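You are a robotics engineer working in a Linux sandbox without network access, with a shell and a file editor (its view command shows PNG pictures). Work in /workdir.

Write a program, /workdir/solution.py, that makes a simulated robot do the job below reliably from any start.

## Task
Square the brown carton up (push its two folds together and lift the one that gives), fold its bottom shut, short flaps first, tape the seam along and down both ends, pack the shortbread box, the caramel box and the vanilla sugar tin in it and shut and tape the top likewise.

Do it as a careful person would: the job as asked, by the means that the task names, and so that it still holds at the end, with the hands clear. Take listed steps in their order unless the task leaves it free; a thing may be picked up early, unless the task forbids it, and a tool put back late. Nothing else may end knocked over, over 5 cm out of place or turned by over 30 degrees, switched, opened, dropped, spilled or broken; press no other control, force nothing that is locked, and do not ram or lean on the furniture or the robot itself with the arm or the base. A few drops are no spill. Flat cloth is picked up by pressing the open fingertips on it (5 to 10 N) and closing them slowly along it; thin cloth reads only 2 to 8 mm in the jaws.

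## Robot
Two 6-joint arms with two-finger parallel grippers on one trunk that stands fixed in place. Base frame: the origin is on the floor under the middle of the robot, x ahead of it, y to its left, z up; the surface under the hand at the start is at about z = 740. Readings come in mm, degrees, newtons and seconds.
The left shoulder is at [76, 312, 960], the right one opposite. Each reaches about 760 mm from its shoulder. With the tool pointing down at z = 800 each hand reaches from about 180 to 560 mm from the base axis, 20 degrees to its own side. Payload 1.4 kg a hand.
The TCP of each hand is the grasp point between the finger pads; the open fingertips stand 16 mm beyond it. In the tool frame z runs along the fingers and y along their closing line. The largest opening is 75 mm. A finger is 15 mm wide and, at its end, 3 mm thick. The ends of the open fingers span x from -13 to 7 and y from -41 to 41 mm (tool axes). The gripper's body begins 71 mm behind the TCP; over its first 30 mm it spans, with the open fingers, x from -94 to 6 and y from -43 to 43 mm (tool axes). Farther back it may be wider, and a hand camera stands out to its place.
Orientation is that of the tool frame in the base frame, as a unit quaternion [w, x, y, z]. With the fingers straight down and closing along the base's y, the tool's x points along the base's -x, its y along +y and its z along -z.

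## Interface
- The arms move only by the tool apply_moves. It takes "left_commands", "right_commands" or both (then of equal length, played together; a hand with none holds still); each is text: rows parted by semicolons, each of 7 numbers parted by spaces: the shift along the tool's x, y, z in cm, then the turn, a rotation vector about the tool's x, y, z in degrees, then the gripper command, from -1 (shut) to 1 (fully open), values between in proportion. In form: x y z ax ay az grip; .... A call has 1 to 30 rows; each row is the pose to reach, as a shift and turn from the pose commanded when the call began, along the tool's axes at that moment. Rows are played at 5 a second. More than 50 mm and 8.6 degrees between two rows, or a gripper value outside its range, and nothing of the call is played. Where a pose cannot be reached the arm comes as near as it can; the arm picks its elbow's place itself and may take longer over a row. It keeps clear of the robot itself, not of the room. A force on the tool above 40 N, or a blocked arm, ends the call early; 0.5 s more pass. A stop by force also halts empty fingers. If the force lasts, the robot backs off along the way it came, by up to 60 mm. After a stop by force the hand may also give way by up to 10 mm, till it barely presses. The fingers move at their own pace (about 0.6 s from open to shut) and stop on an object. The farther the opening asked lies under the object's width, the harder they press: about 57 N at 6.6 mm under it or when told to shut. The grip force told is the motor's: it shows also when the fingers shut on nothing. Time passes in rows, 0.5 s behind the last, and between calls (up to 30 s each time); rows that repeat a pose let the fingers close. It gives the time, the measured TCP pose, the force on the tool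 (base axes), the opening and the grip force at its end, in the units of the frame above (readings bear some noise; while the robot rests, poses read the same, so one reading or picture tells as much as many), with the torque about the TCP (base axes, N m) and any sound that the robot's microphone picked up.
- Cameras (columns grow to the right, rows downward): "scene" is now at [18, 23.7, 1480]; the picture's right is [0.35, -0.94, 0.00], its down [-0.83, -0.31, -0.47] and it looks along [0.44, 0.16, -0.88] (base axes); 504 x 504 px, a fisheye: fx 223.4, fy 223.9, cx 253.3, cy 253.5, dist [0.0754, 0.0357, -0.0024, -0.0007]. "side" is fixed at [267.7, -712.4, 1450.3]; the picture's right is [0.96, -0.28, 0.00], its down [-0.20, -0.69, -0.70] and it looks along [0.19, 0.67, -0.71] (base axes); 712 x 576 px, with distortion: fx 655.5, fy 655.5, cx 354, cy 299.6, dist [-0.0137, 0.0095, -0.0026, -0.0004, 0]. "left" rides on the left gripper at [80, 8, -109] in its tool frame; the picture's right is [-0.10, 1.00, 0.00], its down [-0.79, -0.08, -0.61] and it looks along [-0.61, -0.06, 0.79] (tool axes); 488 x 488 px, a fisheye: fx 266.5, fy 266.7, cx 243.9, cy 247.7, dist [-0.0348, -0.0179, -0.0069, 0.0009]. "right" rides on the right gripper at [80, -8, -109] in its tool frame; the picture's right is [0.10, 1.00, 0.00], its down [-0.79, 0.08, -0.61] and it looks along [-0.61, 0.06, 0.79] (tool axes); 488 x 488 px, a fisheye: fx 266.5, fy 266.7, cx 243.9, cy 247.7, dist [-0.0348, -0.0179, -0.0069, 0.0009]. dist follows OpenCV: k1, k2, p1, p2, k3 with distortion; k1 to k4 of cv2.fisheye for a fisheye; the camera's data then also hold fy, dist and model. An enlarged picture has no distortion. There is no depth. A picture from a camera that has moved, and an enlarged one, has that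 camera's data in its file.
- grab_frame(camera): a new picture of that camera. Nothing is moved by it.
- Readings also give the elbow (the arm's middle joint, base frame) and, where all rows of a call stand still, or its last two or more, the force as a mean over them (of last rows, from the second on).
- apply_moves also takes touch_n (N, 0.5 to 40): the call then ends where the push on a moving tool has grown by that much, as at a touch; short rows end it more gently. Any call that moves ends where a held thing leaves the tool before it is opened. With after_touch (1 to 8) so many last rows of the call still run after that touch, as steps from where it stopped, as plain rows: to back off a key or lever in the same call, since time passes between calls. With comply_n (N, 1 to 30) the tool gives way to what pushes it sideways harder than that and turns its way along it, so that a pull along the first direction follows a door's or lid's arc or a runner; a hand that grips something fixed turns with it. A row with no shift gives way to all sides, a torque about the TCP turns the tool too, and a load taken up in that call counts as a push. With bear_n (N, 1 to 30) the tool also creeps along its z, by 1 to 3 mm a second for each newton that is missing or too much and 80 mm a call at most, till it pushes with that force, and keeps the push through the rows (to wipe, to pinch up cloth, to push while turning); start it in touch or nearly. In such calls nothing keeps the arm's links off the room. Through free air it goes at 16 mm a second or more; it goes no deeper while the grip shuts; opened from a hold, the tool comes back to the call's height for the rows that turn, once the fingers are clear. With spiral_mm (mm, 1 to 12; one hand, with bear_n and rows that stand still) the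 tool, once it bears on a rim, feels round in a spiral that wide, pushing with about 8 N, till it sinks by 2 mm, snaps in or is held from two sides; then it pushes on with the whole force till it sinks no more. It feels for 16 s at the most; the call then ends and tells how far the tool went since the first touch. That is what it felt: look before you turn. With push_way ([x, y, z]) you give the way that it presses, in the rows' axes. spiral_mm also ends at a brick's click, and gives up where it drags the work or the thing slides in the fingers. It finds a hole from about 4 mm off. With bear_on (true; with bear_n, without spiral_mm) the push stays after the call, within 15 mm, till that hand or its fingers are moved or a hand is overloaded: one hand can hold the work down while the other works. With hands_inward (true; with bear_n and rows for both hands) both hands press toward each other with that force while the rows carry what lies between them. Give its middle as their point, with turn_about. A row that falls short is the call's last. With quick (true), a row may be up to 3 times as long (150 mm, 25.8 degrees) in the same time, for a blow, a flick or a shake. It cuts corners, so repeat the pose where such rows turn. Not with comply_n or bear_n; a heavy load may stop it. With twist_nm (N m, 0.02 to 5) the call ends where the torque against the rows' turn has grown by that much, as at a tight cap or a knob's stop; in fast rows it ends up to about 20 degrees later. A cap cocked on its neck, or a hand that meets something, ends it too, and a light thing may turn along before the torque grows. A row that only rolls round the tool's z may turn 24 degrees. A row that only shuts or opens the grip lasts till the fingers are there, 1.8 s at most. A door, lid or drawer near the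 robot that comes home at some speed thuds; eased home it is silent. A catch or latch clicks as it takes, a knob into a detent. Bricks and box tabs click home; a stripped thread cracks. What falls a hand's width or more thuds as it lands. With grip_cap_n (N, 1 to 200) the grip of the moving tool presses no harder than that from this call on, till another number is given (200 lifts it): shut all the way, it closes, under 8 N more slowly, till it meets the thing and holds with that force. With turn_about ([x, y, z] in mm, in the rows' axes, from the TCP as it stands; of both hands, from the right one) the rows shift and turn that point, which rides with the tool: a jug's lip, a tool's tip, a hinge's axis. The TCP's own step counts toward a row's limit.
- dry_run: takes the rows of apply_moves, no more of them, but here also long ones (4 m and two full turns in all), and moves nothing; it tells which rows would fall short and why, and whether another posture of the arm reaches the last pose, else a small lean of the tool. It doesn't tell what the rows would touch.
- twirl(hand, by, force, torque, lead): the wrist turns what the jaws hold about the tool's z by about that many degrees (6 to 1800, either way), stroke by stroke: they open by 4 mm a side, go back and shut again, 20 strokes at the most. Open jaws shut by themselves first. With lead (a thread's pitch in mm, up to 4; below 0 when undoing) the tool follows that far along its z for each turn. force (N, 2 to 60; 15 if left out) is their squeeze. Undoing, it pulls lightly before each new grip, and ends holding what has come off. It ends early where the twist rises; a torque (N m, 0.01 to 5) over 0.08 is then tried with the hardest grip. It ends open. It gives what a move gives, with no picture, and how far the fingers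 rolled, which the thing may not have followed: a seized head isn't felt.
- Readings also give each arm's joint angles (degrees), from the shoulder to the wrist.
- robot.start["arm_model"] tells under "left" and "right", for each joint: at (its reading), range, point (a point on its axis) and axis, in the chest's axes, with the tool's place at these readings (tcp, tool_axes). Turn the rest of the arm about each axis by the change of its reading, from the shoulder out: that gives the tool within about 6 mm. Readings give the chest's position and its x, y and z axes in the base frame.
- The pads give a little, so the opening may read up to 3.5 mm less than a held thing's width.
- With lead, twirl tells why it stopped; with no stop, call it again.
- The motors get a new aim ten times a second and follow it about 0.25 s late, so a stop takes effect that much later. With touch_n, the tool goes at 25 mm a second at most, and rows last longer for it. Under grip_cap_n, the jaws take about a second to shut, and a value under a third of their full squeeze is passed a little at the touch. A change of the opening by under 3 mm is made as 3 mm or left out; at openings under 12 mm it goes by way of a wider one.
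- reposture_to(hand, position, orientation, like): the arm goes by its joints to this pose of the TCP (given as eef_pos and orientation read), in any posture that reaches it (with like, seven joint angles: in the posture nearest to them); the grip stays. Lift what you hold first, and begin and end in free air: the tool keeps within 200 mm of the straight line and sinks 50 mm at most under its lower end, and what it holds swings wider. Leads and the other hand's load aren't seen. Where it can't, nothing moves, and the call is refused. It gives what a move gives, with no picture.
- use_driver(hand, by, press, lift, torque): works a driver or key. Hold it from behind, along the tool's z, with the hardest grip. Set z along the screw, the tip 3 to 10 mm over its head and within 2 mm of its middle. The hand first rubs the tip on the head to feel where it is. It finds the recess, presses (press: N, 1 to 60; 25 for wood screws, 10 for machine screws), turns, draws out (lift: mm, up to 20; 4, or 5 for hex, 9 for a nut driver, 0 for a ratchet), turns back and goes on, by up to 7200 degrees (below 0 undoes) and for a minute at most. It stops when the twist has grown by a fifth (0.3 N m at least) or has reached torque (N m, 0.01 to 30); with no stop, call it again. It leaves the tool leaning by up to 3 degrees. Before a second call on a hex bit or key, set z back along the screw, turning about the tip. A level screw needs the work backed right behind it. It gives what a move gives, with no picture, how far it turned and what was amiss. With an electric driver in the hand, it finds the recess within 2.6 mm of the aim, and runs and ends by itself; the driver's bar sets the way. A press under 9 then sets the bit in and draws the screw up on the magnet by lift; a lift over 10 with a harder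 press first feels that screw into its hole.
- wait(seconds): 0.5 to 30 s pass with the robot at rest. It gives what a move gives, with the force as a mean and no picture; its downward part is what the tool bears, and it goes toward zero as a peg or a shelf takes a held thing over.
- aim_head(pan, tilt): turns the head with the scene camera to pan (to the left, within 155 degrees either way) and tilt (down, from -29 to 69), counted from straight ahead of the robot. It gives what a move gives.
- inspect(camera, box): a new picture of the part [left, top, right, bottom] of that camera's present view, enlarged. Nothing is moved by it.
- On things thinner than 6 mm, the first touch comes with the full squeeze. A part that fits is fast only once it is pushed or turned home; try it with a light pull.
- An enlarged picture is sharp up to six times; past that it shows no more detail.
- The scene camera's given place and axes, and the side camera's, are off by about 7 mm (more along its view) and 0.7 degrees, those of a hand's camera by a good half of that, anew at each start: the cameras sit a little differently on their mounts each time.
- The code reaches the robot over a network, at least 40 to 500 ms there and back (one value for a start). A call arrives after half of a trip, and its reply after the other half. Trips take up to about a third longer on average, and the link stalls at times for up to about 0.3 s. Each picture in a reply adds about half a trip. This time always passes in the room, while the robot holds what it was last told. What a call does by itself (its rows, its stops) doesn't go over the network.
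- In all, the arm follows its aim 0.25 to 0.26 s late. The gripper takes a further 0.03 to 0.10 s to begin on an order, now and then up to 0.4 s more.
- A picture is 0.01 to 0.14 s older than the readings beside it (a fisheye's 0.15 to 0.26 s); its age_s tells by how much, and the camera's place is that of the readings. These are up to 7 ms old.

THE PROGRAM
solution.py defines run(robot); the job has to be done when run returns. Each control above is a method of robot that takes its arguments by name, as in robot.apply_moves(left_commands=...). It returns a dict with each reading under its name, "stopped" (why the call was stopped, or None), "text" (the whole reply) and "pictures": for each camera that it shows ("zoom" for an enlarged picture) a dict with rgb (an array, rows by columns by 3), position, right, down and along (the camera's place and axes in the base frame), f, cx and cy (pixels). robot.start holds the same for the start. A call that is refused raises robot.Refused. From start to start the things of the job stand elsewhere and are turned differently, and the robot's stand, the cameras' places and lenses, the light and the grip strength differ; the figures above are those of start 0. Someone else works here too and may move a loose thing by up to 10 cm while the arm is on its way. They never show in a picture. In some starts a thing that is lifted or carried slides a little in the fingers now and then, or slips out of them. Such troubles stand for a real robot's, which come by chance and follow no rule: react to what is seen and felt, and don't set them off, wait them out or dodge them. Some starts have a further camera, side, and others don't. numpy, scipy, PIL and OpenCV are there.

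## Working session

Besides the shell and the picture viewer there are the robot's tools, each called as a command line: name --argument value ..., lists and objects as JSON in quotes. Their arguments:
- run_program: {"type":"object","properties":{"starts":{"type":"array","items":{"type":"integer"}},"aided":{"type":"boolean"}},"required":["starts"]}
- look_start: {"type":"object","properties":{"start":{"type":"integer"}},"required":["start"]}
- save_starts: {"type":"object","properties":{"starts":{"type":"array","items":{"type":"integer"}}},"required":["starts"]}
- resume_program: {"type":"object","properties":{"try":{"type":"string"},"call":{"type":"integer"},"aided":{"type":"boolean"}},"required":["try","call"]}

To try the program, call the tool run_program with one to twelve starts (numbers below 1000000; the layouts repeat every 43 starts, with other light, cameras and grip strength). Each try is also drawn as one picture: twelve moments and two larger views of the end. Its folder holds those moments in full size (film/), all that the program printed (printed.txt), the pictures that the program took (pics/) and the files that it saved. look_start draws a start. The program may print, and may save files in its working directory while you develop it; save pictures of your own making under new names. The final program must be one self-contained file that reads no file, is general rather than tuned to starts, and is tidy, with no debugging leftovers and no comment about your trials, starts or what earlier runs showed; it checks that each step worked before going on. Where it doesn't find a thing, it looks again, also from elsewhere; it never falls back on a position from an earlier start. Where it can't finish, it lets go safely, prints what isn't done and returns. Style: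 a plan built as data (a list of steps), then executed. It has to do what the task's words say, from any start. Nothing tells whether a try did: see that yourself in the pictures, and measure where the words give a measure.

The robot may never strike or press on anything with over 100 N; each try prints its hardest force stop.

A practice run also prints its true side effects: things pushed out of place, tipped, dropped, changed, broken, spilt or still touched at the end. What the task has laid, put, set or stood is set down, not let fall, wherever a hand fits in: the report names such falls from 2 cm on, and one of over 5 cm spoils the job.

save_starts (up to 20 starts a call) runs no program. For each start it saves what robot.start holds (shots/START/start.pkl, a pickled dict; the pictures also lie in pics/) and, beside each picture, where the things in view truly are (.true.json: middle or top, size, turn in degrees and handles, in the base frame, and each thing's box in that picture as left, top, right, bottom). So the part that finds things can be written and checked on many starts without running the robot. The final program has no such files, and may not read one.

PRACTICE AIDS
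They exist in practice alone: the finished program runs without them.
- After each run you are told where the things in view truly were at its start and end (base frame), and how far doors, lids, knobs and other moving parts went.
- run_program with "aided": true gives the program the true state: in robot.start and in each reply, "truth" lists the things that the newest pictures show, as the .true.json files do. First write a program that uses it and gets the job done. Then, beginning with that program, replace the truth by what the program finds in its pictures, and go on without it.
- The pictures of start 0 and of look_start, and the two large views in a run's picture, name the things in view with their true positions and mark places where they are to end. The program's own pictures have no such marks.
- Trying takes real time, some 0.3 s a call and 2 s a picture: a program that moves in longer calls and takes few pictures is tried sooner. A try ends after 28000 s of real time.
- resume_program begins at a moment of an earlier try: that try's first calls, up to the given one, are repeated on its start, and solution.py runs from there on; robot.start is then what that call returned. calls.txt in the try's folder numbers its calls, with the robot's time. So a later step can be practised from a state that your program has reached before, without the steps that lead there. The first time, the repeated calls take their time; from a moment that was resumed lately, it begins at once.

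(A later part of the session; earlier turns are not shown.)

```bash
cd /workdir/dev; cat base.py rig.py
```

```text
import math
import re
from collections import namedtuple
from itertools import islice, product

import cv2
import numpy as np
from scipy import ndimage, optimize
from scipy.spatial.transform import Rotation

X, Y, Z = np.eye(3)
HANDS = ("left", "right")
SIGN = {"left": 1.0, "right": -1.0}


# ---------------------------------------------------------------- geometry

def vec(*v):
    return np.array(v, float)


def unit(v):
    v = np.asarray(v, float)
    return v / np.linalg.norm(v)


def cross(a, b):
    return vec(a[1] * b[2] - a[2] * b[1], a[2] * b[0] - a[0] * b[2], a[0] * b[1] - a[1] * b[0])


def sin(degrees):
    return math.sin(math.radians(degrees))


def cos(degrees):
    return math.cos(math.radians(degrees))


def turn(axis, degrees):
    return cv2.Rodrigues(unit(axis) * math.radians(degrees))[0]


def rotvec(matrix):
    return np.degrees(Rotation.from_matrix(matrix).as_rotvec())


def from_rotvec(v):
    return Rotation.from_rotvec(np.radians(v)).as_matrix()


def wrap(degrees, period=360.0):
    return (degrees + period / 2) % period - period / 2


def aim(z, x):
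    """Tool axes with the fingers along z and the camera's side towards x."""
    z = unit(z)
    x = unit(np.asarray(x, float) - z * np.dot(x, z))
    return np.array([x, cross(z, x), z]).T


DOWN, FORWARD = aim(-Z, -X), aim(X, -Z)


class Pose:
    """A rigid frame: origin p (mm) and axes R (columns)."""

    def __init__(self, p=(0, 0, 0), R=np.eye(3)):
        self.p, self.R = np.array(p, float), np.array(R, float)

    def __mul__(self, other):
        return Pose(self.p + self.R @ other.p, self.R @ other.R)

    def inv(self):
        return Pose(-self.R.T @ self.p, self.R.T)

    def at(self, *point):
        return np.asarray(point[0] if len(point) == 1 else point, float) @ self.R.T + self.p

    def local(self, point):
        return (np.asarray(point, float) - self.p) @ self.R

    def moved(self, shift):
        return Pose(self.p + shift, self.R)

    def along(self, *shift):
        return Pose(self.at(*shift), self.R)

    def turned(self, axis, degrees, about=None):
        about = self.p if about is None else np.asarray(about, float)
        R = turn(axis, degrees)
        return Pose(about + R @ (self.p - about), R @ self.R)

    def blend(self, other, t):
        return Pose(self.p + t * (other.p - self.p), from_rotvec(t * rotvec(other.R @ self.R.T)) @ self.R)

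    def gap(self, other):
        return np.linalg.norm(other.p - self.p), np.linalg.norm(rotvec(other.R @ self.R.T))

    @property
    def yaw(self):
        return math.degrees(math.atan2(self.R[1, 0], self.R[0, 0]))

    def __repr__(self):
        return "[%.1f %.1f %.1f | x %.2f %.2f %.2f | z %.2f %.2f %.2f]" % (*self.p, *self.R[:, 0], *self.R[:, 2])


def flat_pose(x, y, z, yaw):
    return Pose((x, y, z), turn(Z, yaw))


# ---------------------------------------------------------------- arm model

UPPER_ARM, FOREARM, WRIST, HAND, TCP_OFFSET = 264.0, (245.0, 60.0), 74.0, 166.3, 44.0
TIP = 16.0
STIFFNESS, LEAD = vec(80, 80, 80, 10, 10, 10), 100.0
JOINT_RANGE = np.array([[-148, 173], [-88, 118], [2, 175], [-88, 88], [2, 178], [-118, 118]], float)


def arm_base(hand):
    return vec(60.0, 300.0 * SIGN[hand], 960.0)


def joints_for(hand, pose):
    """The six joint angles that give a tool pose; the arm is stretched out toward one that is too far."""
    x, z = pose.R[:, 0], pose.R[:, 2]
    wrist = pose.p - TCP_OFFSET * x - HAND * z - arm_base(hand)
    heading = math.atan2(wrist[1], wrist[0])
    out = vec(math.cos(heading), math.sin(heading), 0)
    side = cross(Z, out)
    pitch = math.atan2(-z[2], z @ out)
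    r = wrist @ out - WRIST * math.cos(pitch) - 20.0
    h = wrist[2] + WRIST * math.sin(pitch)
    lower = math.hypot(*FOREARM)
    cosine = np.clip((r * r + h * h - UPPER_ARM ** 2 - lower ** 2) / (2 * UPPER_ARM * lower), -1, 1)
    bend = math.acos(cosine)
    q2 = math.atan2(r, h) - math.atan2(lower * math.sin(bend), UPPER_ARM + lower * cosine)
    q3 = bend + math.atan2(FOREARM[1], FOREARM[0])
    q4 = pitch - (q2 + q3 - math.pi / 2)
    q5 = math.asin(np.clip(z @ side, -1, 1))
    level_x = -out * math.sin(pitch) - Z * math.cos(pitch)
    q6 = math.atan2(cross(level_x, x) @ z, level_x @ x)
    s = SIGN[hand]
    q = np.degrees([-s * heading, q2, q3, q4, math.pi / 2 + s * q5, -s * q6])
    q[3] = wrap(q[3])
    return q


def arm_chain(hand, q):
    """A point on each joint's axis, these axes, and the tool's pose."""
    s = SIGN[hand]
    R = turn(Z, -s * q[0])
    pitch_axis = R[:, 1]
    shoulder = arm_base(hand) + R @ vec(20, 0, 0)
    R = R @ turn(Y, q[1])
    elbow = shoulder + R @ vec(0, 0, UPPER_ARM)
    R = R @ turn(Y, q[2] - 90)
    wrist = elbow + R @ vec(FOREARM[0], 0, FOREARM[1])
    R = R @ turn(Y, q[3])
    swivel, swivel_axis = wrist + R @ vec(WRIST, 0, 0), s * R[:, 2]
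    R = R @ turn(Z, s * (q[4] - 90)) @ turn(X, -s * q[5])
    return (np.array([arm_base(hand), shoulder, elbow, wrist, swivel, swivel]),
            np.array([-s * Z, pitch_axis, pitch_axis, pitch_axis, swivel_axis, -s * R[:, 0]]),
            Pose(swivel + R @ vec(HAND, 0, -TCP_OFFSET), R @ FORWARD))


def tool_at(hand, q):
    return arm_chain(hand, q)[2]


def torques(hand, q, force, point):
    """The joint torques (N m) with which a point of the tool exerts a force."""
    points, axes, _ = arm_chain(hand, q)
    return np.cross(axes, point - points) @ force / 1000


def pressing(hand, pose, force, point, lead=LEAD):
    """The command under which the soft arm rests at a pose while a point of it exerts a force.

    The command leads the tool by a limited way only, or the arm would count as blocked.
    """
    q = joints_for(hand, pose)
    give = np.degrees(torques(hand, q, force, point) / STIFFNESS)
    return tool_at(hand, q + give * lead / max(lead, pose.gap(tool_at(hand, q + give))[0]))


def margin(hand, pose):
    """Degrees left to the nearest joint limit; below zero the pose is out of reach."""
    q = joints_for(hand, pose)
    return min(np.min(q - JOINT_RANGE[:, 0]), np.min(JOINT_RANGE[:, 1] - q), q[2] - 22.0)


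# ---------------------------------------------------------------- room taken by the arms

TABLE = 740.0
STAND = Pose((0, 0, 790)), vec(172, 407, 107)


def hand_balls(opening):
    """Balls (x, y, z, radius) in the tool frame that cover the gripper and its camera, from the tips on."""
    finger = np.array([(0, 2, 11, 6), (-2, 4, 0, 8), (-8, 7, -14, 13), (-20, 10, -32, 18), (-5, 12, -50, 14),
                       (-40, 12, -48, 18), (-75, 12, -62, 20)]) + vec(0, opening / 2, 0, 0)
    half = np.vstack([finger, [(x, 25, -88, 20) for x in (-12, -44, -76)]])
    return np.vstack([np.hstack([half, half * vec(1, -1, 1, 1)]).reshape(-1, 4),
                      [(-44, 0, -120, 38), (-44, 0, -166, 40), (15, 0, -125, 16), (45, 0, -128, 16), (80, 0, -120, 27)]])


def arm_balls(hand, q, balls):
    """Centres and radii of the balls that cover the whole arm, for many postures at once."""
    q = np.radians(np.atleast_2d(q))
    s = SIGN[hand]

    def about(axis, angles):
        return Rotation.from_rotvec(angles[:, None] * axis).as_matrix()

    R = about(Z, -s * q[:, 0])
    shoulder = arm_base(hand) + R @ vec(20, 0, 0)
    R = R @ about(Y, q[:, 1])
    elbow = shoulder + R @ vec(0, 0, UPPER_ARM)
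    R = R @ about(Y, q[:, 2] - math.pi / 2)
    knuckle, wrist = (elbow + R @ vec(along, 0, FOREARM[1]) for along in (40, FOREARM[0]))
    R = R @ about(Y, q[:, 3])
    swivel, motor = (wrist + R @ vec(WRIST, 0, up) for up in (0, 62))
    R = R @ about(Z, s * (q[:, 4] - math.pi / 2)) @ about(X, -s * q[:, 5])
    on_tool = vec(HAND, 0, -TCP_OFFSET) + balls[:, :3] @ FORWARD.T
    spans = (shoulder, elbow, 4), (knuckle, wrist, 6), (swivel, motor, 2)
    links = [np.linspace(a, b, n, axis=1) for a, b, n in spans]
    centres = np.concatenate([swivel[:, None] + np.einsum("nij,kj->nki", R, on_tool), *links], axis=1)
    return centres, np.r_[balls[:, 3], np.full(12, 44.0)]


def box_distance(points, frame, half):
    q = np.abs(frame.local(points)) - half
    return np.linalg.norm(np.maximum(q, 0), axis=-1) + np.minimum(q.max(-1), 0)


def panel_distance(points, corner, u, v):
    a, b = (np.clip((points - corner) @ side / (side @ side), 0, 1)[..., None] for side in (u, v))
    return np.linalg.norm(points - corner - a * u - b * v, axis=-1)


def clearance(arm, boxes=(), other_arm=None):
    """The least distance from an arm to the table, the robot's stand, the boxes and the other arm."""
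    centres, radii = arm
    near = np.minimum(centres[..., 2] - TABLE, np.linalg.norm(centres[..., :2], axis=-1) - 45.0)
    for frame, half in (STAND, *boxes):
        near = np.minimum(near, box_distance(centres, frame, half))
    if other_arm is not None:
        for centre, radius in zip(other_arm[0][0], other_arm[1]):
            near = np.minimum(near, np.linalg.norm(centres - centre, axis=-1) - radius)
    return (near - radii).min(-1)


# ---------------------------------------------------------------- cameras

class View:
    """A picture with its camera: projects points and casts rays."""

    def __init__(self, data):
        self.rgb = data["rgb"]
        self.pose = Pose(data["position"], np.column_stack([data["right"], data["down"], data["along"]]))
        self.f = vec(data["f"], data.get("fy", data["f"]))
        self.c = vec(data["cx"], data["cy"])
        self.k = np.array(data["dist"], float) if data.get("model") == "fisheye" else None
        self.clear = np.ones(self.rgb.shape[:2], np.uint8)

    def hide(self, centres, radii):
        """Notes the parts of the picture that balls cover."""
        depths = self.pose.local(centres)[:, 2]
        for (u, v), radius, depth in zip(self.project(centres), radii, depths):
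            if depth > radius + 20:
                cv2.circle(self.clear, (int(u), int(v)), int(self.f[0] * (radius + 2) / depth), 0, -1)

    def bent(self, angle):
        a2 = angle * angle
        return angle * (1 + a2 * (self.k[0] + a2 * (self.k[1] + a2 * (self.k[2] + a2 * self.k[3]))))

    def project(self, points):
        q = self.pose.local(points)
        if self.k is None:
            return q[..., :2] / np.maximum(q[..., 2:], 1e-6) * self.f + self.c
        r = np.maximum(np.linalg.norm(q[..., :2], axis=-1, keepdims=True), 1e-9)
        return q[..., :2] / r * self.bent(np.minimum(np.arctan2(r, q[..., 2:]), 1.5)) * self.f + self.c

    def rays(self, pixels):
        d = (np.asarray(pixels, float) - self.c) / self.f
        if self.k is None:
            q = np.concatenate([d, np.ones(d.shape[:-1] + (1,))], -1)
            q /= np.linalg.norm(q, axis=-1, keepdims=True)
        else:
            r = np.maximum(np.linalg.norm(d, axis=-1, keepdims=True), 1e-9)
            table = np.linspace(0, 1.5, 300)
            angle = np.interp(r, self.bent(table), table)
            q = np.concatenate([d / r * np.sin(angle), np.cos(angle)], -1)
        return q @ self.pose.R.T

    def on_level(self, pixels, z):
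        d = self.rays(pixels)
        return self.pose.p + d * ((z - self.pose.p[2]) / d[..., 2:])

    def shows(self, points):
        uv = self.project(points)
        return np.all((uv > 2) & (uv < vec(*self.rgb.shape[1::-1]) - 3), axis=-1)

    def sample(self, points, image=None):
        uv = self.project(points).astype(np.float32)
        image = self.rgb if image is None else image
        return cv2.remap(image, uv[..., 0], uv[..., 1], cv2.INTER_LINEAR, borderMode=cv2.BORDER_REPLICATE)


def level_grid(xs, ys, z, pitch):
    x, y = np.meshgrid(np.arange(*xs, pitch), np.arange(*ys, pitch), indexing="ij")
    return np.stack([x, y, np.full(x.shape, z)], -1)


# ---------------------------------------------------------------- motion

class Trouble(Exception):
    """A step did not work out."""


Key = namedtuple("Key", "pose force point lead", defaults=(None, None, LEAD))
Key.__doc__ = "A tool pose at which a point of the tool (the fingertip, if none is given) exerts a force."


def other(hand):
    return "left" if hand == "right" else "right"


def tip_at(point, R):
    return Pose(point - TIP * R[:, 2], R)


def aim_of(hand, key):
    """The pose to command for a pose or a key."""
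    if isinstance(key, Pose) or key.force is None:
        return key if isinstance(key, Pose) else key.pose
    return pressing(hand, key.pose, key.force, key.pose.at(0, 0, TIP) if key.point is None else key.point, key.lead)


class Rig:
    """The robot, moved by true poses in the base frame."""

    def __init__(self, robot):
        self.robot = robot
        self.now = dict(robot.start)
        self.bias, self.head_fix, self.head = {h: Bias(h) for h in HANDS}, Pose(), None
        self.told = {h: self.read(h) for h in HANDS}
        self.sent = {h: self.pose(h) for h in HANDS}
        self.jaw = {h: min(1.0, self.opening(h) / 37.5 - 1) for h in HANDS}
        self.carried = {h: np.zeros((0, 4)) for h in HANDS}
        self.load = {h: None for h in HANDS}
        self.adrift = {h: False for h in HANDS}
        self.boxes = {}
        self.heard = []
        self.dice = np.random.default_rng(0)

    def call(self, name, **arguments):
        reply = getattr(self.robot, name)(**arguments)
        self.now.update(reply)
        self.heard += [word.strip() for row in reply["text"].splitlines() if row.startswith("heard:")
                       for word in row[6:].split(",")]
        return reply

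    def read(self, hand):
        w, x, y, z = self.now[hand + "_orientation"]
        return Pose(self.now[hand + "_eef_pos"], Rotation.from_quat([x, y, z, w]).as_matrix())

    def pose(self, hand):
        return self.bias[hand].true(self.read(hand))

    def tip(self, hand):
        return self.pose(hand).at(0, 0, TIP)

    def force(self, hand):
        return np.array(self.now[hand + "_contact_force"], float)

    def opening(self, hand):
        return self.now[hand + "_opening"]

    def adopt(self, biases, head_fix):
        self.bias, self.head_fix = biases, head_fix
        self.sent = {h: biases[h].true(self.told[h]) for h in HANDS}

    def correct(self, hand, shift):
        """Takes the hand to lie by a shift off where it was thought to be."""
        self.bias[hand].base = self.bias[hand].base.moved(shift)
        self.sent[hand] = self.sent[hand].moved(shift)

    def look(self, point=None, radius=None):
        """The head's whole picture, or an enlarged one of the room around a point."""
        if point is None:
            view = self.head = View(self.call("grab_frame", camera="scene")["pictures"]["scene"])
        else:
            half = radius * self.head.f[0] / np.linalg.norm(point - self.head.pose.p)
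            middle = np.clip(self.head.project(point), half, vec(*self.head.clear.shape[::-1]) - half)
            box = [int(v) for v in (*(middle - half), *(middle + half))]
            view = View(self.call("inspect", camera="scene", box=box)["pictures"]["zoom"])
        view.pose = self.head_fix * view.pose
        for hand in HANDS:
            centres, radii = self.arm(hand)
            view.hide(centres[0], radii)
        return view

    def snapshot(self, hand):
        """A hand camera's picture, with the camera's place as told."""
        self.call("wait", seconds=0.5)
        return View(self.call("grab_frame", camera=hand)["pictures"][hand])

    def glance(self, hand):
        """A hand camera's picture, with the camera's true place and the gripper left out."""
        view = self.snapshot(hand)
        view.pose = self.bias[hand].camera(self.read(hand), view.pose)
        balls = hand_balls(self.opening(hand))[:20]
        view.hide(self.pose(hand).at(balls[:, :3]), balls[:, 3])
        return view

    def command(self, hand, pose):
        """What the motors are told, so that the tool and its load come to a pose."""
        if self.load[hand] is not None:
            weight, point = self.load[hand]
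            pose = pressing(hand, pose, weight * Z, pose.at(point))
        return self.bias[hand].read(pose)

    def play(self, rows, **options):
        """Plays equally long lists of poses, one for each hand. Tells why it stopped early."""
        for first in range(0, len(next(iter(rows.values()))), 30):
            told = {h: [self.command(h, pose) for pose in poses[first:first + 30]] for h, poses in rows.items()}
            commands = {h + "_commands": "; ".join(
                "%.3f %.3f %.3f %.3f %.3f %.3f %.3f" % (*(step.p / 10), *rotvec(step.R), self.jaw[h])
                for step in (self.told[h].inv() * pose for pose in poses)) for h, poses in told.items()}
            reply = self.call("apply_moves", **commands, **options)
            stopped = reply["stopped"]
            short = [float(mm) for mm in re.findall(r"short by ([\d.]+) mm", reply["text"])]
            if max(short, default=0) > 15:
                stopped = stopped or "out of reach"
            for hand, poses in rows.items():
                self.adrift[hand] |= bool(stopped or short)
                self.told[hand] = self.read(hand) if stopped else told[hand][-1]
                self.sent[hand] = self.pose(hand) if stopped else poses[first:first + 30][-1]
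            if stopped:
                return stopped
        return None

    def move(self, ways, step=20.0, swing=5.0, hold=0, **options):
        """Straight lines through poses or keys; the hands reach their n-th ones together."""
        rows, at = {h: [] for h in ways}, {h: self.sent[h] for h in ways}
        for i in range(max(map(len, ways.values()))):
            goal = {h: aim_of(h, way[min(i, len(way) - 1)]) for h, way in ways.items()}
            n = max(1, math.ceil(np.max([np.divide(at[h].gap(goal[h]), (step, swing)) for h in ways]) - 1e-6))
            for h in ways:
                rows[h] += [at[h].blend(goal[h], (k + 1) / n) for k in range(n)]
            at = goal
        stopped = self.play({h: r + r[-1:] * hold for h, r in rows.items()}, **options)
        if stopped and "touch_n" not in options:
            raise Trouble("a move was stopped: %s" % stopped)
        return stopped

    def go(self, hand, *way, **options):
        return self.move({hand: way}, **options)

    def set_jaws(self, width, *hands):
        """The opening that the hands take up during their next move."""
        for hand in hands:
            self.jaw[hand] = float(np.clip(width / 37.5 - 1, -1, 1))

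    def grip(self, hand, width, rows=4, **options):
        self.set_jaws(width, hand)
        self.play({hand: [self.sent[hand]] * rows}, **options)
        return self.opening(hand)

    def arm(self, hand, q=None):
        opening = max(self.opening(hand), 37.5 * (self.jaw[hand] + 1))
        balls = np.vstack([hand_balls(opening), self.carried[hand]])
        return arm_balls(hand, joints_for(hand, self.pose(hand)) if q is None else q, balls)

    def route(self, hand, start, goal, wanted=30.0):
        """Postures from start to goal that keep clear of what is known to stand around."""
        neighbour = self.arm(other(hand))

        def room(q):
            return clearance(self.arm(hand, q), self.boxes.values(), neighbour)

        def ways(bends):
            return np.clip(start + (goal - start) * t + humps @ bends, *(JOINT_RANGE + (5, -5)).T)

        t = np.linspace(0, 1, 25)[:, None]
        ends = np.minimum(room(np.array([start, goal])) - 3.0, wanted)
        weights = vec(3, 3, 2.5, 2, 1.5, 1)
        humps = np.hstack([np.sin(math.pi * t), np.sin(2 * math.pi * t) / 2, np.sin(3 * math.pi * t) / 3])
        need = np.minimum(wanted, np.minimum(ends[0] + 200 * t[:, 0], ends[1] + 200 * (1 - t[:, 0])))
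        best, spread = np.zeros((3, 6)), 0.0
        for attempt in range(20):
            bends = best + spread * self.dice.normal(size=(60 if spread else 1, 3, 6))
            bends[0] = best
            q = ways(bends)
            lack = np.maximum(need - room(q.reshape(-1, 6)).reshape(len(q), -1), 0)
            cost = 10 * lack.sum(1) + np.linalg.norm(np.diff(q, axis=1) * weights, axis=-1).sum(1)
            k = np.argmin(cost)
            best, spread = bends[k], 18.0 * 0.9 ** attempt
            if lack[k].max() < 1.0 and attempt % 5 == 0:
                break
        if lack[k].max() > 15.0:
            raise Trouble("no free way for the %s arm" % hand)
        return q[k]

    def travel(self, hand, goal):
        """Takes a hand through free air to a pose."""
        if margin(hand, goal) < 0:
            raise Trouble("out of the %s arm's reach" % hand)
        if np.all(np.array(self.sent[hand].gap(goal)) < 1.0):
            return
        way = self.route(hand, joints_for(hand, self.sent[hand]), joints_for(hand, goal))
        fine = np.column_stack([np.interp(np.linspace(0, 24, 241), np.arange(25), column) for column in way.T])
        poses = [tool_at(hand, q) for q in fine] + [goal]
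        rows, last = [], self.sent[hand]
        for pose, following in zip(poses, poses[1:]):
            if np.any(np.array(last.gap(following)) > (36.0, 7.0)):
                rows.append(pose)
                last = pose
        if self.play({hand: rows + [goal]}):
            raise Trouble("the %s arm was stopped on its way" % hand)
        if self.adrift[hand]:
            self.anchor(hand)

    def anchor(self, hand):
        """Gives the motors their aim outright: after a move that fell short it is known only roughly."""
        x, y, z, w = Rotation.from_matrix(self.told[hand].R).as_quat()
        try:
            self.call("reposture_to", hand=hand, position=self.told[hand].p.tolist(), orientation=[w, x, y, z],
                      like=list(self.now[hand + "_joint angles"]))
            self.adrift[hand] = False
        except self.robot.Refused:
            pass
```

```bash
cd /workdir/dev; cat strokes.py things.py
```

```text
# ---------------------------------------------------------------- the carton
#
# A standing carton's frame lies in the middle of its walls' upper rim, with x along the seam to the
# robot's left. Its sides count from there: 0 left end, 1 near side, 2 right end, 3 far side.
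# A lying carton's frame lies on the table under its middle, with x from its open end away.

HALF = (112.0, 76.5)
WALL, FLAP, CARD = 101.0, 75.0, 3.0
TALL, SHORT = WALL + FLAP + 0.5, WALL + CARD
PINCH_OPENING = 64.0
FINGERS = np.array([(x, side * y, z) for x, y, z in ((-4, 3, TIP), (7, 3, TIP), (-50, 15, -34), (7, 15, -34))
                    for side in (1, -1)])


def hinge(carton, side):
    """A frame on the middle of a flap's crease: x outward, y along the crease."""
    return (carton * Pose(R=turn(Z, 90 * side))).along(HALF[side % 2], 0, 0)


def on_flap(crease, angle, radius, along=0.0):
    return crease.at(-radius * sin(angle), along, radius * cos(angle))


def flap_panel(side, angle):
    crease, half = hinge(Pose(), side).along(0.5, 0, 1.5 * (side % 2)), HALF[1 - side % 2] - 1.5
    return crease.at(0, -half, 0), 2 * half * crease.R[:, 1], on_flap(crease, angle, FLAP) - crease.p


def carton_panels(flaps, height, skew=90):
    walls = [(crease.at(1.5, -half, 0), 2 * half * crease.R[:, 1], -height * Z)
             for side in range(4) for crease, half in [(hinge(Pose(), side), HALF[1 - side % 2] + 1.5)]]
    shear = np.array([X, (cos(skew), sin(skew), 0), Z])
    return [np.array(panel) @ shear for panel in walls + [flap_panel(side, angle) for side, angle in enumerate(flaps)]]


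def tube_panels(skew, length=TALL + FLAP):
    """The lying, open carton, with its ends' walls raised to an angle."""
    rise = 2 * HALF[1] * vec(0, -cos(skew), sin(skew))
    corners = [vec(-length / 2, y, 3) for y in (HALF[0], -HALF[0])]
    corners += [corners[1] + rise, corners[0] + rise]
    return [(a, b - a, length * X) for a, b in zip(corners, corners[1:] + corners[:1])]


def ground(carton):
    """The frame on the table under a standing carton, with x away from the robot."""
    return flat_pose(*carton.p[:2], TABLE, carton.yaw - 90)


def finger(flat, along, y, z, lean, tilt):
    """Shut fingers beside a lying carton, leaning their tips to its left and forward."""
    return tip_at(flat.at(along, y, z), flat.R @ turn(Y, -tilt) @ turn(X, lean) @ DOWN)


def drag_strokes(flat, goal, along, tilt):
    """Slides the flat carton under a fingertip of each hand."""
    way = (goal.p - flat.p) / max(np.linalg.norm(goal.p - flat.p), 1)
    return {hand: [Key(finger(frame, along, 110 * s - 75, z, -20 * s, tilt), push * (0.7 * pull * way - Z))
                   for frame, z, push, pull in ((flat, 60, 0, 0), (flat, 15, 0, 0), (flat, 3, 4, 0), (goal, 3, 4, 1),
                                                (goal, 3, 2, 0), (goal, 60, 0, 0))] for hand, s in SIGN.items()}


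def beside_fold(flat, hand, gap, z, along, tilt):
    return finger(flat, along, *((HALF[0] + gap, z, -18) if hand == "left" else (-265 - gap, z, 0)), tilt)


def squeeze_strokes(flat, along, tilt, lead=LEAD):
    """Pushes the flat carton's folds together and follows the right one up."""
    left, right = ([Key(beside_fold(flat, hand, -25, 60, along, tilt))] for hand in HANDS)
    for push, angle, lean in ((4, 0, 0), (9, 1, 0), (15, 4, 0), (20, 6, 0), (23, 8, 0), (19, 15, 0), (8, 28, 0), (4, 45, 0),
                              (3, 60, -3), (3, 75, -6), (2, 85, -9), (2, 95, -10)):
        y, z = -112 - 152 * cos(angle), (152 - angle / 4) * sin(angle)
        left.append(Key(finger(flat, along, 111 + angle / 20, 0, -18 - angle / 6, tilt), -push * flat.R[:, 1] - 4 * Z,
                        lead=lead))
        right.append(Key(finger(flat, along, y, z, lean, tilt), push * flat.R[:, 1] - max(0, 3 - angle) * Z, lead=lead))
    for y, z in ((-170, 135), (-205, 132), (-250, 150)):
        left.append(Key(finger(flat, along, 118, 4, -30, tilt)))
        right.append(Key(finger(flat, along, y, z, 0, tilt)))
    return {"left": left, "right": right}


def overturn_strokes(tube, skew, shift, along, tilt):
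    """Raises the leaning walls by their crest and tips them over so far that they spring back to square.

    The left hand keeps the carton from sliding until the crest can be pressed down.
    """
    def crest(angle, slid, out=0.0, push=0.0, pin=0.0):
        point = tube.at(along, -112 - slid - 150 * cos(angle), 4 + 150 * sin(angle))
        R = tube.R @ turn(Y, -tilt) @ turn(X, np.interp(angle, (50, 95), (0, -42))) @ DOWN
        force = tube.R @ (push * vec(0, sin(angle), cos(angle)) + pin * vec(0, cos(angle), -sin(angle)))
        return Key(Pose(point - R @ vec(0, 7 + out, -14), R), force, point)

    def foot(y, z, lean=-30, push=0.0):
        return Key(finger(tube, along, y, z, lean, tilt), -push * tube.R[:, 1])

    left = [foot(135, 50), foot(124, 10), foot(117, 6)]
    right = [Key(crest(skew, 0, 25).pose.moved(50 * Z)), crest(skew, 0, 25), crest(skew, 0, 5)]
    for angle, share, push, pin in ((50, 0.1, 1.5, 0), (70, 0.5, 2.5, 0), (88, 1, 3, 1), (100, 1, 3, 7)):
        if angle > skew + 5 or pin > 1:
            left.append(foot(111 - share * shift, 7, min(-30, -0.45 * angle), push / sin(angle) + 0.5))
            right.append(crest(angle, share * shift, 0, push, pin))
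    over = [crest(angle, shift, out, push, pin) for angle, out, push, pin in (
        (112, 0, 2.5, 6), (128, 0, 3, 4), (115, 0, 1, 0), (100, 0, 0, 0), (88, 0, 0, 0), (85, 40, 0, 0))]
    return {"left": left, "right": right}, foot(135 - shift, 90, -45), over


def laid(height):
    """A standing carton's frame in that of the same carton lying on its near side."""
    return Pose(((FLAP - height) / 2, 0, HALF[1] + 1.5), aim(-X, Y))


def tipped(carton, height, angle):
    """A standing carton tipped about the lower edge of its near side."""
    return carton.turned(carton.R[:, 0], -angle, carton.at(0, HALF[1] + 1.5, -height))


def raising(lying, goal, height, bend, sag):
    """The carton's poses from lying to standing at a goal, each with the angle by which the pinched flap is bent outward.

    To spare the wrist, the flap is bent outward at the start and may sag inward at the end.
    """
    risen = tipped(lying * laid(height), height, -90)
    return [(tipped(risen.blend(goal, share), height, 90 - angle).moved(lift * Z), flap) for angle, share, lift, flap in (
        (0, 0, 0, bend), (28, 0, 2, max(10, bend - 24)), (50, 0.5, 24, 10), (78 - sag, 1, 26, 12), (78 - sag, 1, 0, 12),
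        (90, 1, -1, -sag))]


def flap_grip(carton, side, facing, roll, along, bend=0.0, flap=None):
    """The tool pinching a flap: facing one way along the crease, leaning along it by roll, and bent outward.

    The flap is bent as far as the tool, unless an angle is given for it.
    """
    point = on_flap(hinge(carton, side), -(bend if flap is None else flap), FLAP - 23, along)
    return Pose(point, hinge(carton, side).R @ turn(Y, bend) @ turn(X, roll) @ aim(-Z, facing * Y))


def pinch_stroke(path, side, grip):
    """Comes on to a flap, pinches it and carries the carton along a path."""
    (start, bend), balls = path[0], hand_balls(PINCH_OPENING)[:14]
    reaching = flap_grip(start, side, *grip, bend, 0)
    centres = hinge(start, side).local(reaching.at(balls[:, :3]))
    depth = FLAP - np.min((centres[:, 2] - balls[:, 3])[(centres[:, 0] < 0) & (np.abs(centres[:, 1]) < HALF[0] + 10)])
    outside = reaching.moved((depth + 16) * start.R[:, 2])
    keys = [flap_grip(pose, side, *grip, flap) for pose, flap in path]
    return [outside.moved(60 * (1 - start.R[2, 2]) * Z), outside, reaching, *keys[:-1], Key(keys[-1], -2 * Z),
            keys[-1].moved(50 * Z - 22 * keys[-1].R[:, 2])]


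def rolling(start, goal, follow):
    """The tall carton rolled away from the robot on to its far side: rows of its middle and of how far the hands have turned.

    Start and goal lie on the table under its middle, with x forward.
    The hands follow it up to an angle; then its edge is set down and the table turns it the rest of the way.
    """
    def posed(angle, share, lift):
        forward = up * (sin(angle) - 1) - ahead * cos(angle)
        middle = share * forward * X + (ahead * sin(angle) + up * cos(angle) + lift) * Z
        return start.blend(goal, share) * Pose(middle, turn(Y, angle)), min(angle, follow)

    ahead, up, last = HALF[1] + 1.5, TALL / 2, min(follow, 80)
    return [posed(*row) for row in ((0, 0, 0), (8, 0, 10), (last / 2, 0.45, 14), (last, 1, 12), (last, 1, 0),
                                    (45 + last / 2, 1, -2), (90, 1, -4))]


def sliding(carton, goal):
    return [(ground(carton.blend(goal, share)).moved((carton.p[2] - TABLE - 70 + lift) * Z), 0)
            for share, lift in ((0, 0), (0.1, 3), (1, 3), (1, -2))]


def clamp_stroke(hand, path, roll, lean, tilt):
    """One hand's part in clamping the carton's ends between the fingertips and taking it along a path."""
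    s = SIGN[hand]

    def key(row, gap, push, lift=0.0):
        pose, turned = row
        seam = pose.R[:, 1]
        R = np.column_stack([cross(seam, Z), seam, Z]) @ turn(Y, turned - tilt) @ turn(X, -s * lean) @ turn(Z, s * roll)
        return Key(tip_at(pose.at(12, s * (HALF[0] + 4 + gap), 18) + lift * Z, R @ DOWN), -s * push * seam)

    return [key(path[0], 40, 0, 40), key(path[0], 14, 0), key(path[0], 0, 2), *(key(row, 0, 7) for row in path),
            key(path[-1], 3, 0, 4), key(path[-1], 35, 0, 25)]


def fold_stroke(carton, side, first, roll, tilt, slope):
    """Folds a flap from an angle by pressing down, first on its rim with a slope of the shut fingers, then with their tips.

    The hand is rolled about itself and tilted along the crease; it leans inward as far as the slope asks.
    A short flap is bent far in, so that it stays down; over a long one the hand rises to clear the other.
    """
    crease, long = hinge(carton, side), side % 2
    R = turn(X, tilt) @ turn(Z, roll) @ aim(-Z, X)
    slopes = np.radians(np.arange(120))
    reach = -FINGERS @ R.T @ np.array([np.sin(slopes), 0 * slopes, np.cos(slopes)])
    own = np.argmax(reach[4:].max(0) >= reach[:4].max(0))
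    end, root = FINGERS[reach[:4, own].argmax()], FINGERS[4 + reach[4:, own].argmax()]
    R = turn(Y, slope - own) @ R
    flank = end + 22 * (root - end) / np.linalg.norm((R @ (root - end))[::2])
    along = np.clip(R[1] @ (end - vec(-25, 0, -60)), -45, 45)
    rows = [(first - 5, 0, 25, 0), (first - 5, 0, -2, 0), (first, 12, 0, 0), (max(first + 5, 14), 12, 0, 0),
            (max(first + 8, 38), 7, 0, 0), (90 - slope, 6, 0, 0)]
    rows += ([(76, 7, 0, 10), (84, 7, 0, 20), (90, 8, 0, 24), (93, 10, 0, 24)] if long
             else [(82, 6, 0, 0), (92, 6, 0, 0), (111, 7, 0, 0), (132, 7, 0, 0)])
    keys = []
    for angle, push, lift, rise in rows:
        axes = turn(Y, rise) @ R
        if angle <= 90 - slope:
            touching, radius = flank, FLAP
        else:
            touching, radius = min(FINGERS[:4], key=lambda corner: axes @ corner @ vec(cos(angle), 0, sin(angle))), 53
        point = on_flap(crease, angle, radius, along + R[1] @ (touching - end)) + (lift + CARD * long) * Z
        keys.append(Key(Pose(point - crease.R @ axes @ touching, crease.R @ axes), -push * (1 + 0.3 * long) * Z, point))
    return keys


# ---------------------------------------------------------------- the tape gun
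#
# Its frame has x from the handle to the roller and z up as it lies on its side.

GUN_WEIGHT, GUN_CENTRE = 4.3, vec(35, 0, 0)
GUN_BALLS = np.array([(a, -20, 0, 17) for a in range(-140, -10, 25)]
                     + [(39 + 32 * cos(t), 6 + 32 * sin(t), c, 24) for t in range(0, 360, 45) for c in (-8, 8)]
                     + [(a, b, c, 14) for a, b in ((100, -35), (125, -35), (140, -49)) for c in (-16, 16)], float)


def gun_grip(lean, working=True):
    """The tool on the handle, in the gun's frame; for work its camera looks toward the roll."""
    return Pose((-48 if working else -55, -20, 0), turn(Y, -lean) @ aim(-Z, X if working else -X))


def reaching(pose):
    return [pose.along(0, 0, -65), pose]


def gun_balls(grip):
    return [np.column_stack([grip.local(GUN_BALLS[:, :3]), GUN_BALLS[:, 3]])]


def gun_at(carton, along, up, slant):
    """The gun over the seam's line, with its roller at a place and its handle rising at a slant."""
    R = turn(Y, -slant) @ np.column_stack([-X, Z, Y])
    return carton * Pose(vec(along, 0, up) - R @ GUN_ROLLER, R)


def tape_stroke(carton, grip, places):
    """Keys from rows of the roller's place, the slant and the pushes along the seam and down."""
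    return [Key(gun_at(carton, along, up, slant) * grip, carton.R @ vec(forward, 0, -down), carton.at(along, 0, up))
            for along, up, slant, forward, down in places]


def up_the_end(push):
    return (-150, -55, 110, 0, 0), (-123, -55, 110, 0, 0), (-123, -55, 110, push, 0), (-123, -5, 105, push, 0)


def down_the_end(push):
    return (124, -8, 38, 0, 0), (123, -8, 38, -push, 0), (123, -58, 38, -push, 1)


def cutting(slant):
    return (123, -58, 48, -6, 1), (123, -58, slant, -5, 0)


ON_TO_THE_TOP = (-122, 12, 95, 2, 0), (-110, 22, 85, 0, 0), (-98, 19, 80, 0, 1), (-92, 16, 80, 1, 5), (-55, 16, 80, 1, 7)
ALONG_THE_SEAM = (-20, 16, 65, 1, 7), (20, 16, 50, 1, 7), (60, 16, 42, 1, 7), (95, 16, 38, 1, 7)
OVER_THE_EDGE = (110, 16, 38, 1, 5), (117, 14, 38, 1, 3), (123, 6, 38, 0, 2)
OFF_THE_END = (126, -58, 55, 0, 0), (150, -50, 55, 0, 0), (160, 40, 55, 0, 0)
PIN_OPENING = 42.0


def hold_stroke(carton, pitch, yaw):
    """Presses both long flaps down near the left end, with a fingertip on each."""
    R = carton.R @ turn(Z, yaw) @ turn(Y, 90 - pitch) @ aim(-Z, X)
    return [Key(Pose(carton.at(75, 0, up) - R @ vec(5, 0, TIP), R), -push * Z)
            for up, push in ((75, 0), (45, 0), (25, 8), (8, 15), (4, 18))]


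def pin_stroke(carton, roll, lean, heading):
    """Pins the carton to the table with both fingertips, and draws it toward the roller."""
    R = carton.R @ turn(Z, heading) @ turn(Y, lean) @ turn(Z, roll) @ DOWN
    return [Key(tip_at(carton.at(70, -55, up), R), carton.R @ vec(pull, 0, -push))
            for up, push, pull in ((45, 0, 0), (12, 0, 0), (7, 18, 0), (7, 18, 3))]


# ---------------------------------------------------------------- the goods
#
# Their frames lie in their middles, with x along their length.

GRIP_DEPTH = 22.0


def goods_grip(size, ahead, facing, pitch=0, tilt=0, twist=0):
    """The tool on a box's long sides, some way ahead of its middle, with the camera facing one of its ends.

    A tilt or twist across the box is gone once the fingers have shut: the box turns to lie flat between them.
    """
    return tip_at(vec(facing * ahead, 0, size[2] / 2 - GRIP_DEPTH + abs(tilt) / 7),
                  turn(Z, twist) @ turn(X, tilt) @ turn(Y, pitch) @ aim(-Z, facing * X))


def goods_balls(size, grip):
    centres = np.outer(np.linspace(-1, 1, 5) * (size[0] / 2 - 18), X)
    return np.column_stack([grip.local(centres), np.full(5, math.hypot(*size[1:]) / 2 - 3)])


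def lane_stroke(carton, size, lane, facing, lean):
    """Lowers a box lengthwise on to one side of the floor.

    The hand weaves, so that first its heel and then its camera pass the short flaps, and tilts away from the wall.
    """
    end, tilt = 2 * CARD + size[2] - GRIP_DEPTH + 3.5, math.copysign(8, lane)
    keys = [tip_at(carton.at(facing * ahead, share * lane, up - SHORT),
                   carton.R @ turn(X, share * tilt - lean * (up > 150)) @ aim(-Z, facing * X))
            for ahead, share, up in ((12, 0, 202 + size[2] - GRIP_DEPTH), (12, 0, 165), (12, 0, 105), (6, 0.6, 90), (-12, 1, 78),
                                     (-12, 1, 56), (-3, 1, end + 8), (-3, 1, end))]
    return keys + [Key(keys[-1], -3 * Z)]


def top_stroke(carton, size, base, lean):
    """Lays a box crosswise on the others, out of the short flaps' way; the near flap passes between hand and camera."""
    end = 2 * CARD + base + size[2] - GRIP_DEPTH
    keys = [tip_at(carton.at(0, 24, up - SHORT), carton.R @ turn(X, -lean * (up > 150)) @ aim(-Z, Y))
            for up in (204 + size[2] - GRIP_DEPTH, 165, 125, end + 8, end)]
    return keys + [Key(keys[-1], -3 * Z)]


# ---------------------------------------------------------------- the things

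BOARD_TOP = TABLE + 9.0
GOODS = {"shortbread box": (vec(130, 55, 40), (220, 25, 0.2)),
         "caramel box": (vec(100, 50, 35), (46, 10, 0.48)),
         "vanilla sugar tin": (vec(85, 55, 38), (148, 45, 0.15))}
PACKING = {"shortbread box": (3, 35), "caramel box": (3, -37), "vanilla sugar tin": (12, None)}
GOODS_WEIGHT, GOODS_SQUEEZE = 1.2, 28
RED = (342, 28, 0.36)
GOODS_BOARD, GUN_BOARD = vec(165, 300, 9), vec(350, 190, 9)
LEAFLET_WIDTH, LEAFLET_HEIGHT = 424.0, 305.0
FLAT_CARTON = Shape(wire=np.vstack(
    [line((x, a, 10), (x, b, 10)) for x in (-126, 126) for a, b in ((-260, -40), (-36, 111))]
    + [line((-126, y, 5), (126, y, 5)) for y in (-260, 111)]
    + [line((x, y, 10), (x + 75, y, 10), 4) for x in (-126, 51) for y in (-40, -36)]))
GUN_LEVEL = 29.0
GUN_HUB, GUN_ROLLER, GUN_HANDLE = vec(38.5, 6, 24), vec(143, -52, 0), block((63, 9, 16), (-85, -20, 0))
GUN_ROLL = np.vstack([ring(GUN_HUB, 37.5), ring(GUN_HUB, 54)])
GUN = Shape(GUN_HANDLE, np.vstack([GUN_ROLL, ring(GUN_ROLLER + 27 * Z, 11, 2), Shape(GUN_HANDLE).wire[::2]]))


def coloured(rgb, colour):
    """Which pixels have a colour, given as its hue, the hue's tolerance and the least saturation."""
    hue, saturation, value = cv2.split(cv2.cvtColor(rgb.astype(np.float32) / 255, cv2.COLOR_RGB2HSV))
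    return (np.abs(wrap(hue - colour[0])) < colour[1]) & (saturation > colour[2]) & (value > 0.12)


def share(view, points, colour):
    """The share of some points, as far as they can be seen, that have a colour."""
    seen = view.shows(points) & (view.sample(points, view.clear) > 0)
    return (coloured(view.sample(points), colour) & seen).sum() / max(seen.sum(), 0.3 * seen.size)


def top_share(view, pose, half, colour):
    return share(view, pose.at(level_grid((-half[0], half[0]), (-half[1], half[1]), half[2], 3)), colour)


def spot(view, colour, z):
    """The middle, taken at a height, of the patch of a colour that stands out most."""
    points = level_grid((200, 750), (-780, 520), z, 3.0)
    mask = (coloured(view.sample(points), colour) & view.shows(points)).astype(np.float32)
    patches = cv2.GaussianBlur(mask, (0, 0), 3)
    peak = (cv2.GaussianBlur(mask, (0, 0), 6) - 1.5 * cv2.GaussianBlur(mask, (0, 0), 25)).argmax()
    labels = ndimage.label(patches >= min(0.35, patches.flat[peak]))[0]
    return points[labels == labels.flat[peak]].mean(0)


def table_edge(view):
    """How near to the robot the table's top is seen to reach."""
    points = level_grid((160, 350), (-500, 300), TABLE, 2.0)
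    shade = ndimage.gaussian_filter(np.log(view.sample(points)[..., 0] + 10.0), (1, 6))
    rise = np.percentile(shade[6:] - shade[:-6], 30, axis=1)
    return points[np.nonzero(rise > min(0.12, 0.6 * rise.max()))[0].max(), 0, 0] + 2.0


def find_leaflet(edges):
    def sheet(lean):
        return Shape([(vec(0, -LEAFLET_WIDTH / 2, 0), LEAFLET_WIDTH * Y, turn(Y, lean) @ Z * LEAFLET_HEIGHT)])

    return max((fit(edges, sheet(lean), flat_pose(650, -150, TABLE + 2, 0), 200, 25, 12) + (lean,)
                for lean in range(24, 42, 3)), key=lambda result: result[0])


def true_grip(edges, tool, grip):
    """The grip that the hand has on the gun, which may have slid along its handle and turned between the pads."""
    def gun(slide, dip, swing):
        return tool * grip.inv() * Pose(slide * X).turned(Y, dip, grip.p).turned(Z, swing, grip.p)

    best = np.zeros(3)
    for step, reach in ((3.0, 6), (1.0, 3), (0.4, 2)):
        rows = best + step * vec(1, 0.8, 0.6) * list(product(range(-reach, reach + 1), repeat=3))
        poses = [gun(*row) for row in rows]
        scores = edges.at(np.array([pose.at(GUN_ROLL[:, :3]) for pose in poses]),
                          np.array([GUN_ROLL[:, 3:] @ pose.R.T for pose in poses]), 0.6 * step)
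        best = rows[scores.argmax()]
    return scores.max(), gun(*best).inv() * tool
```

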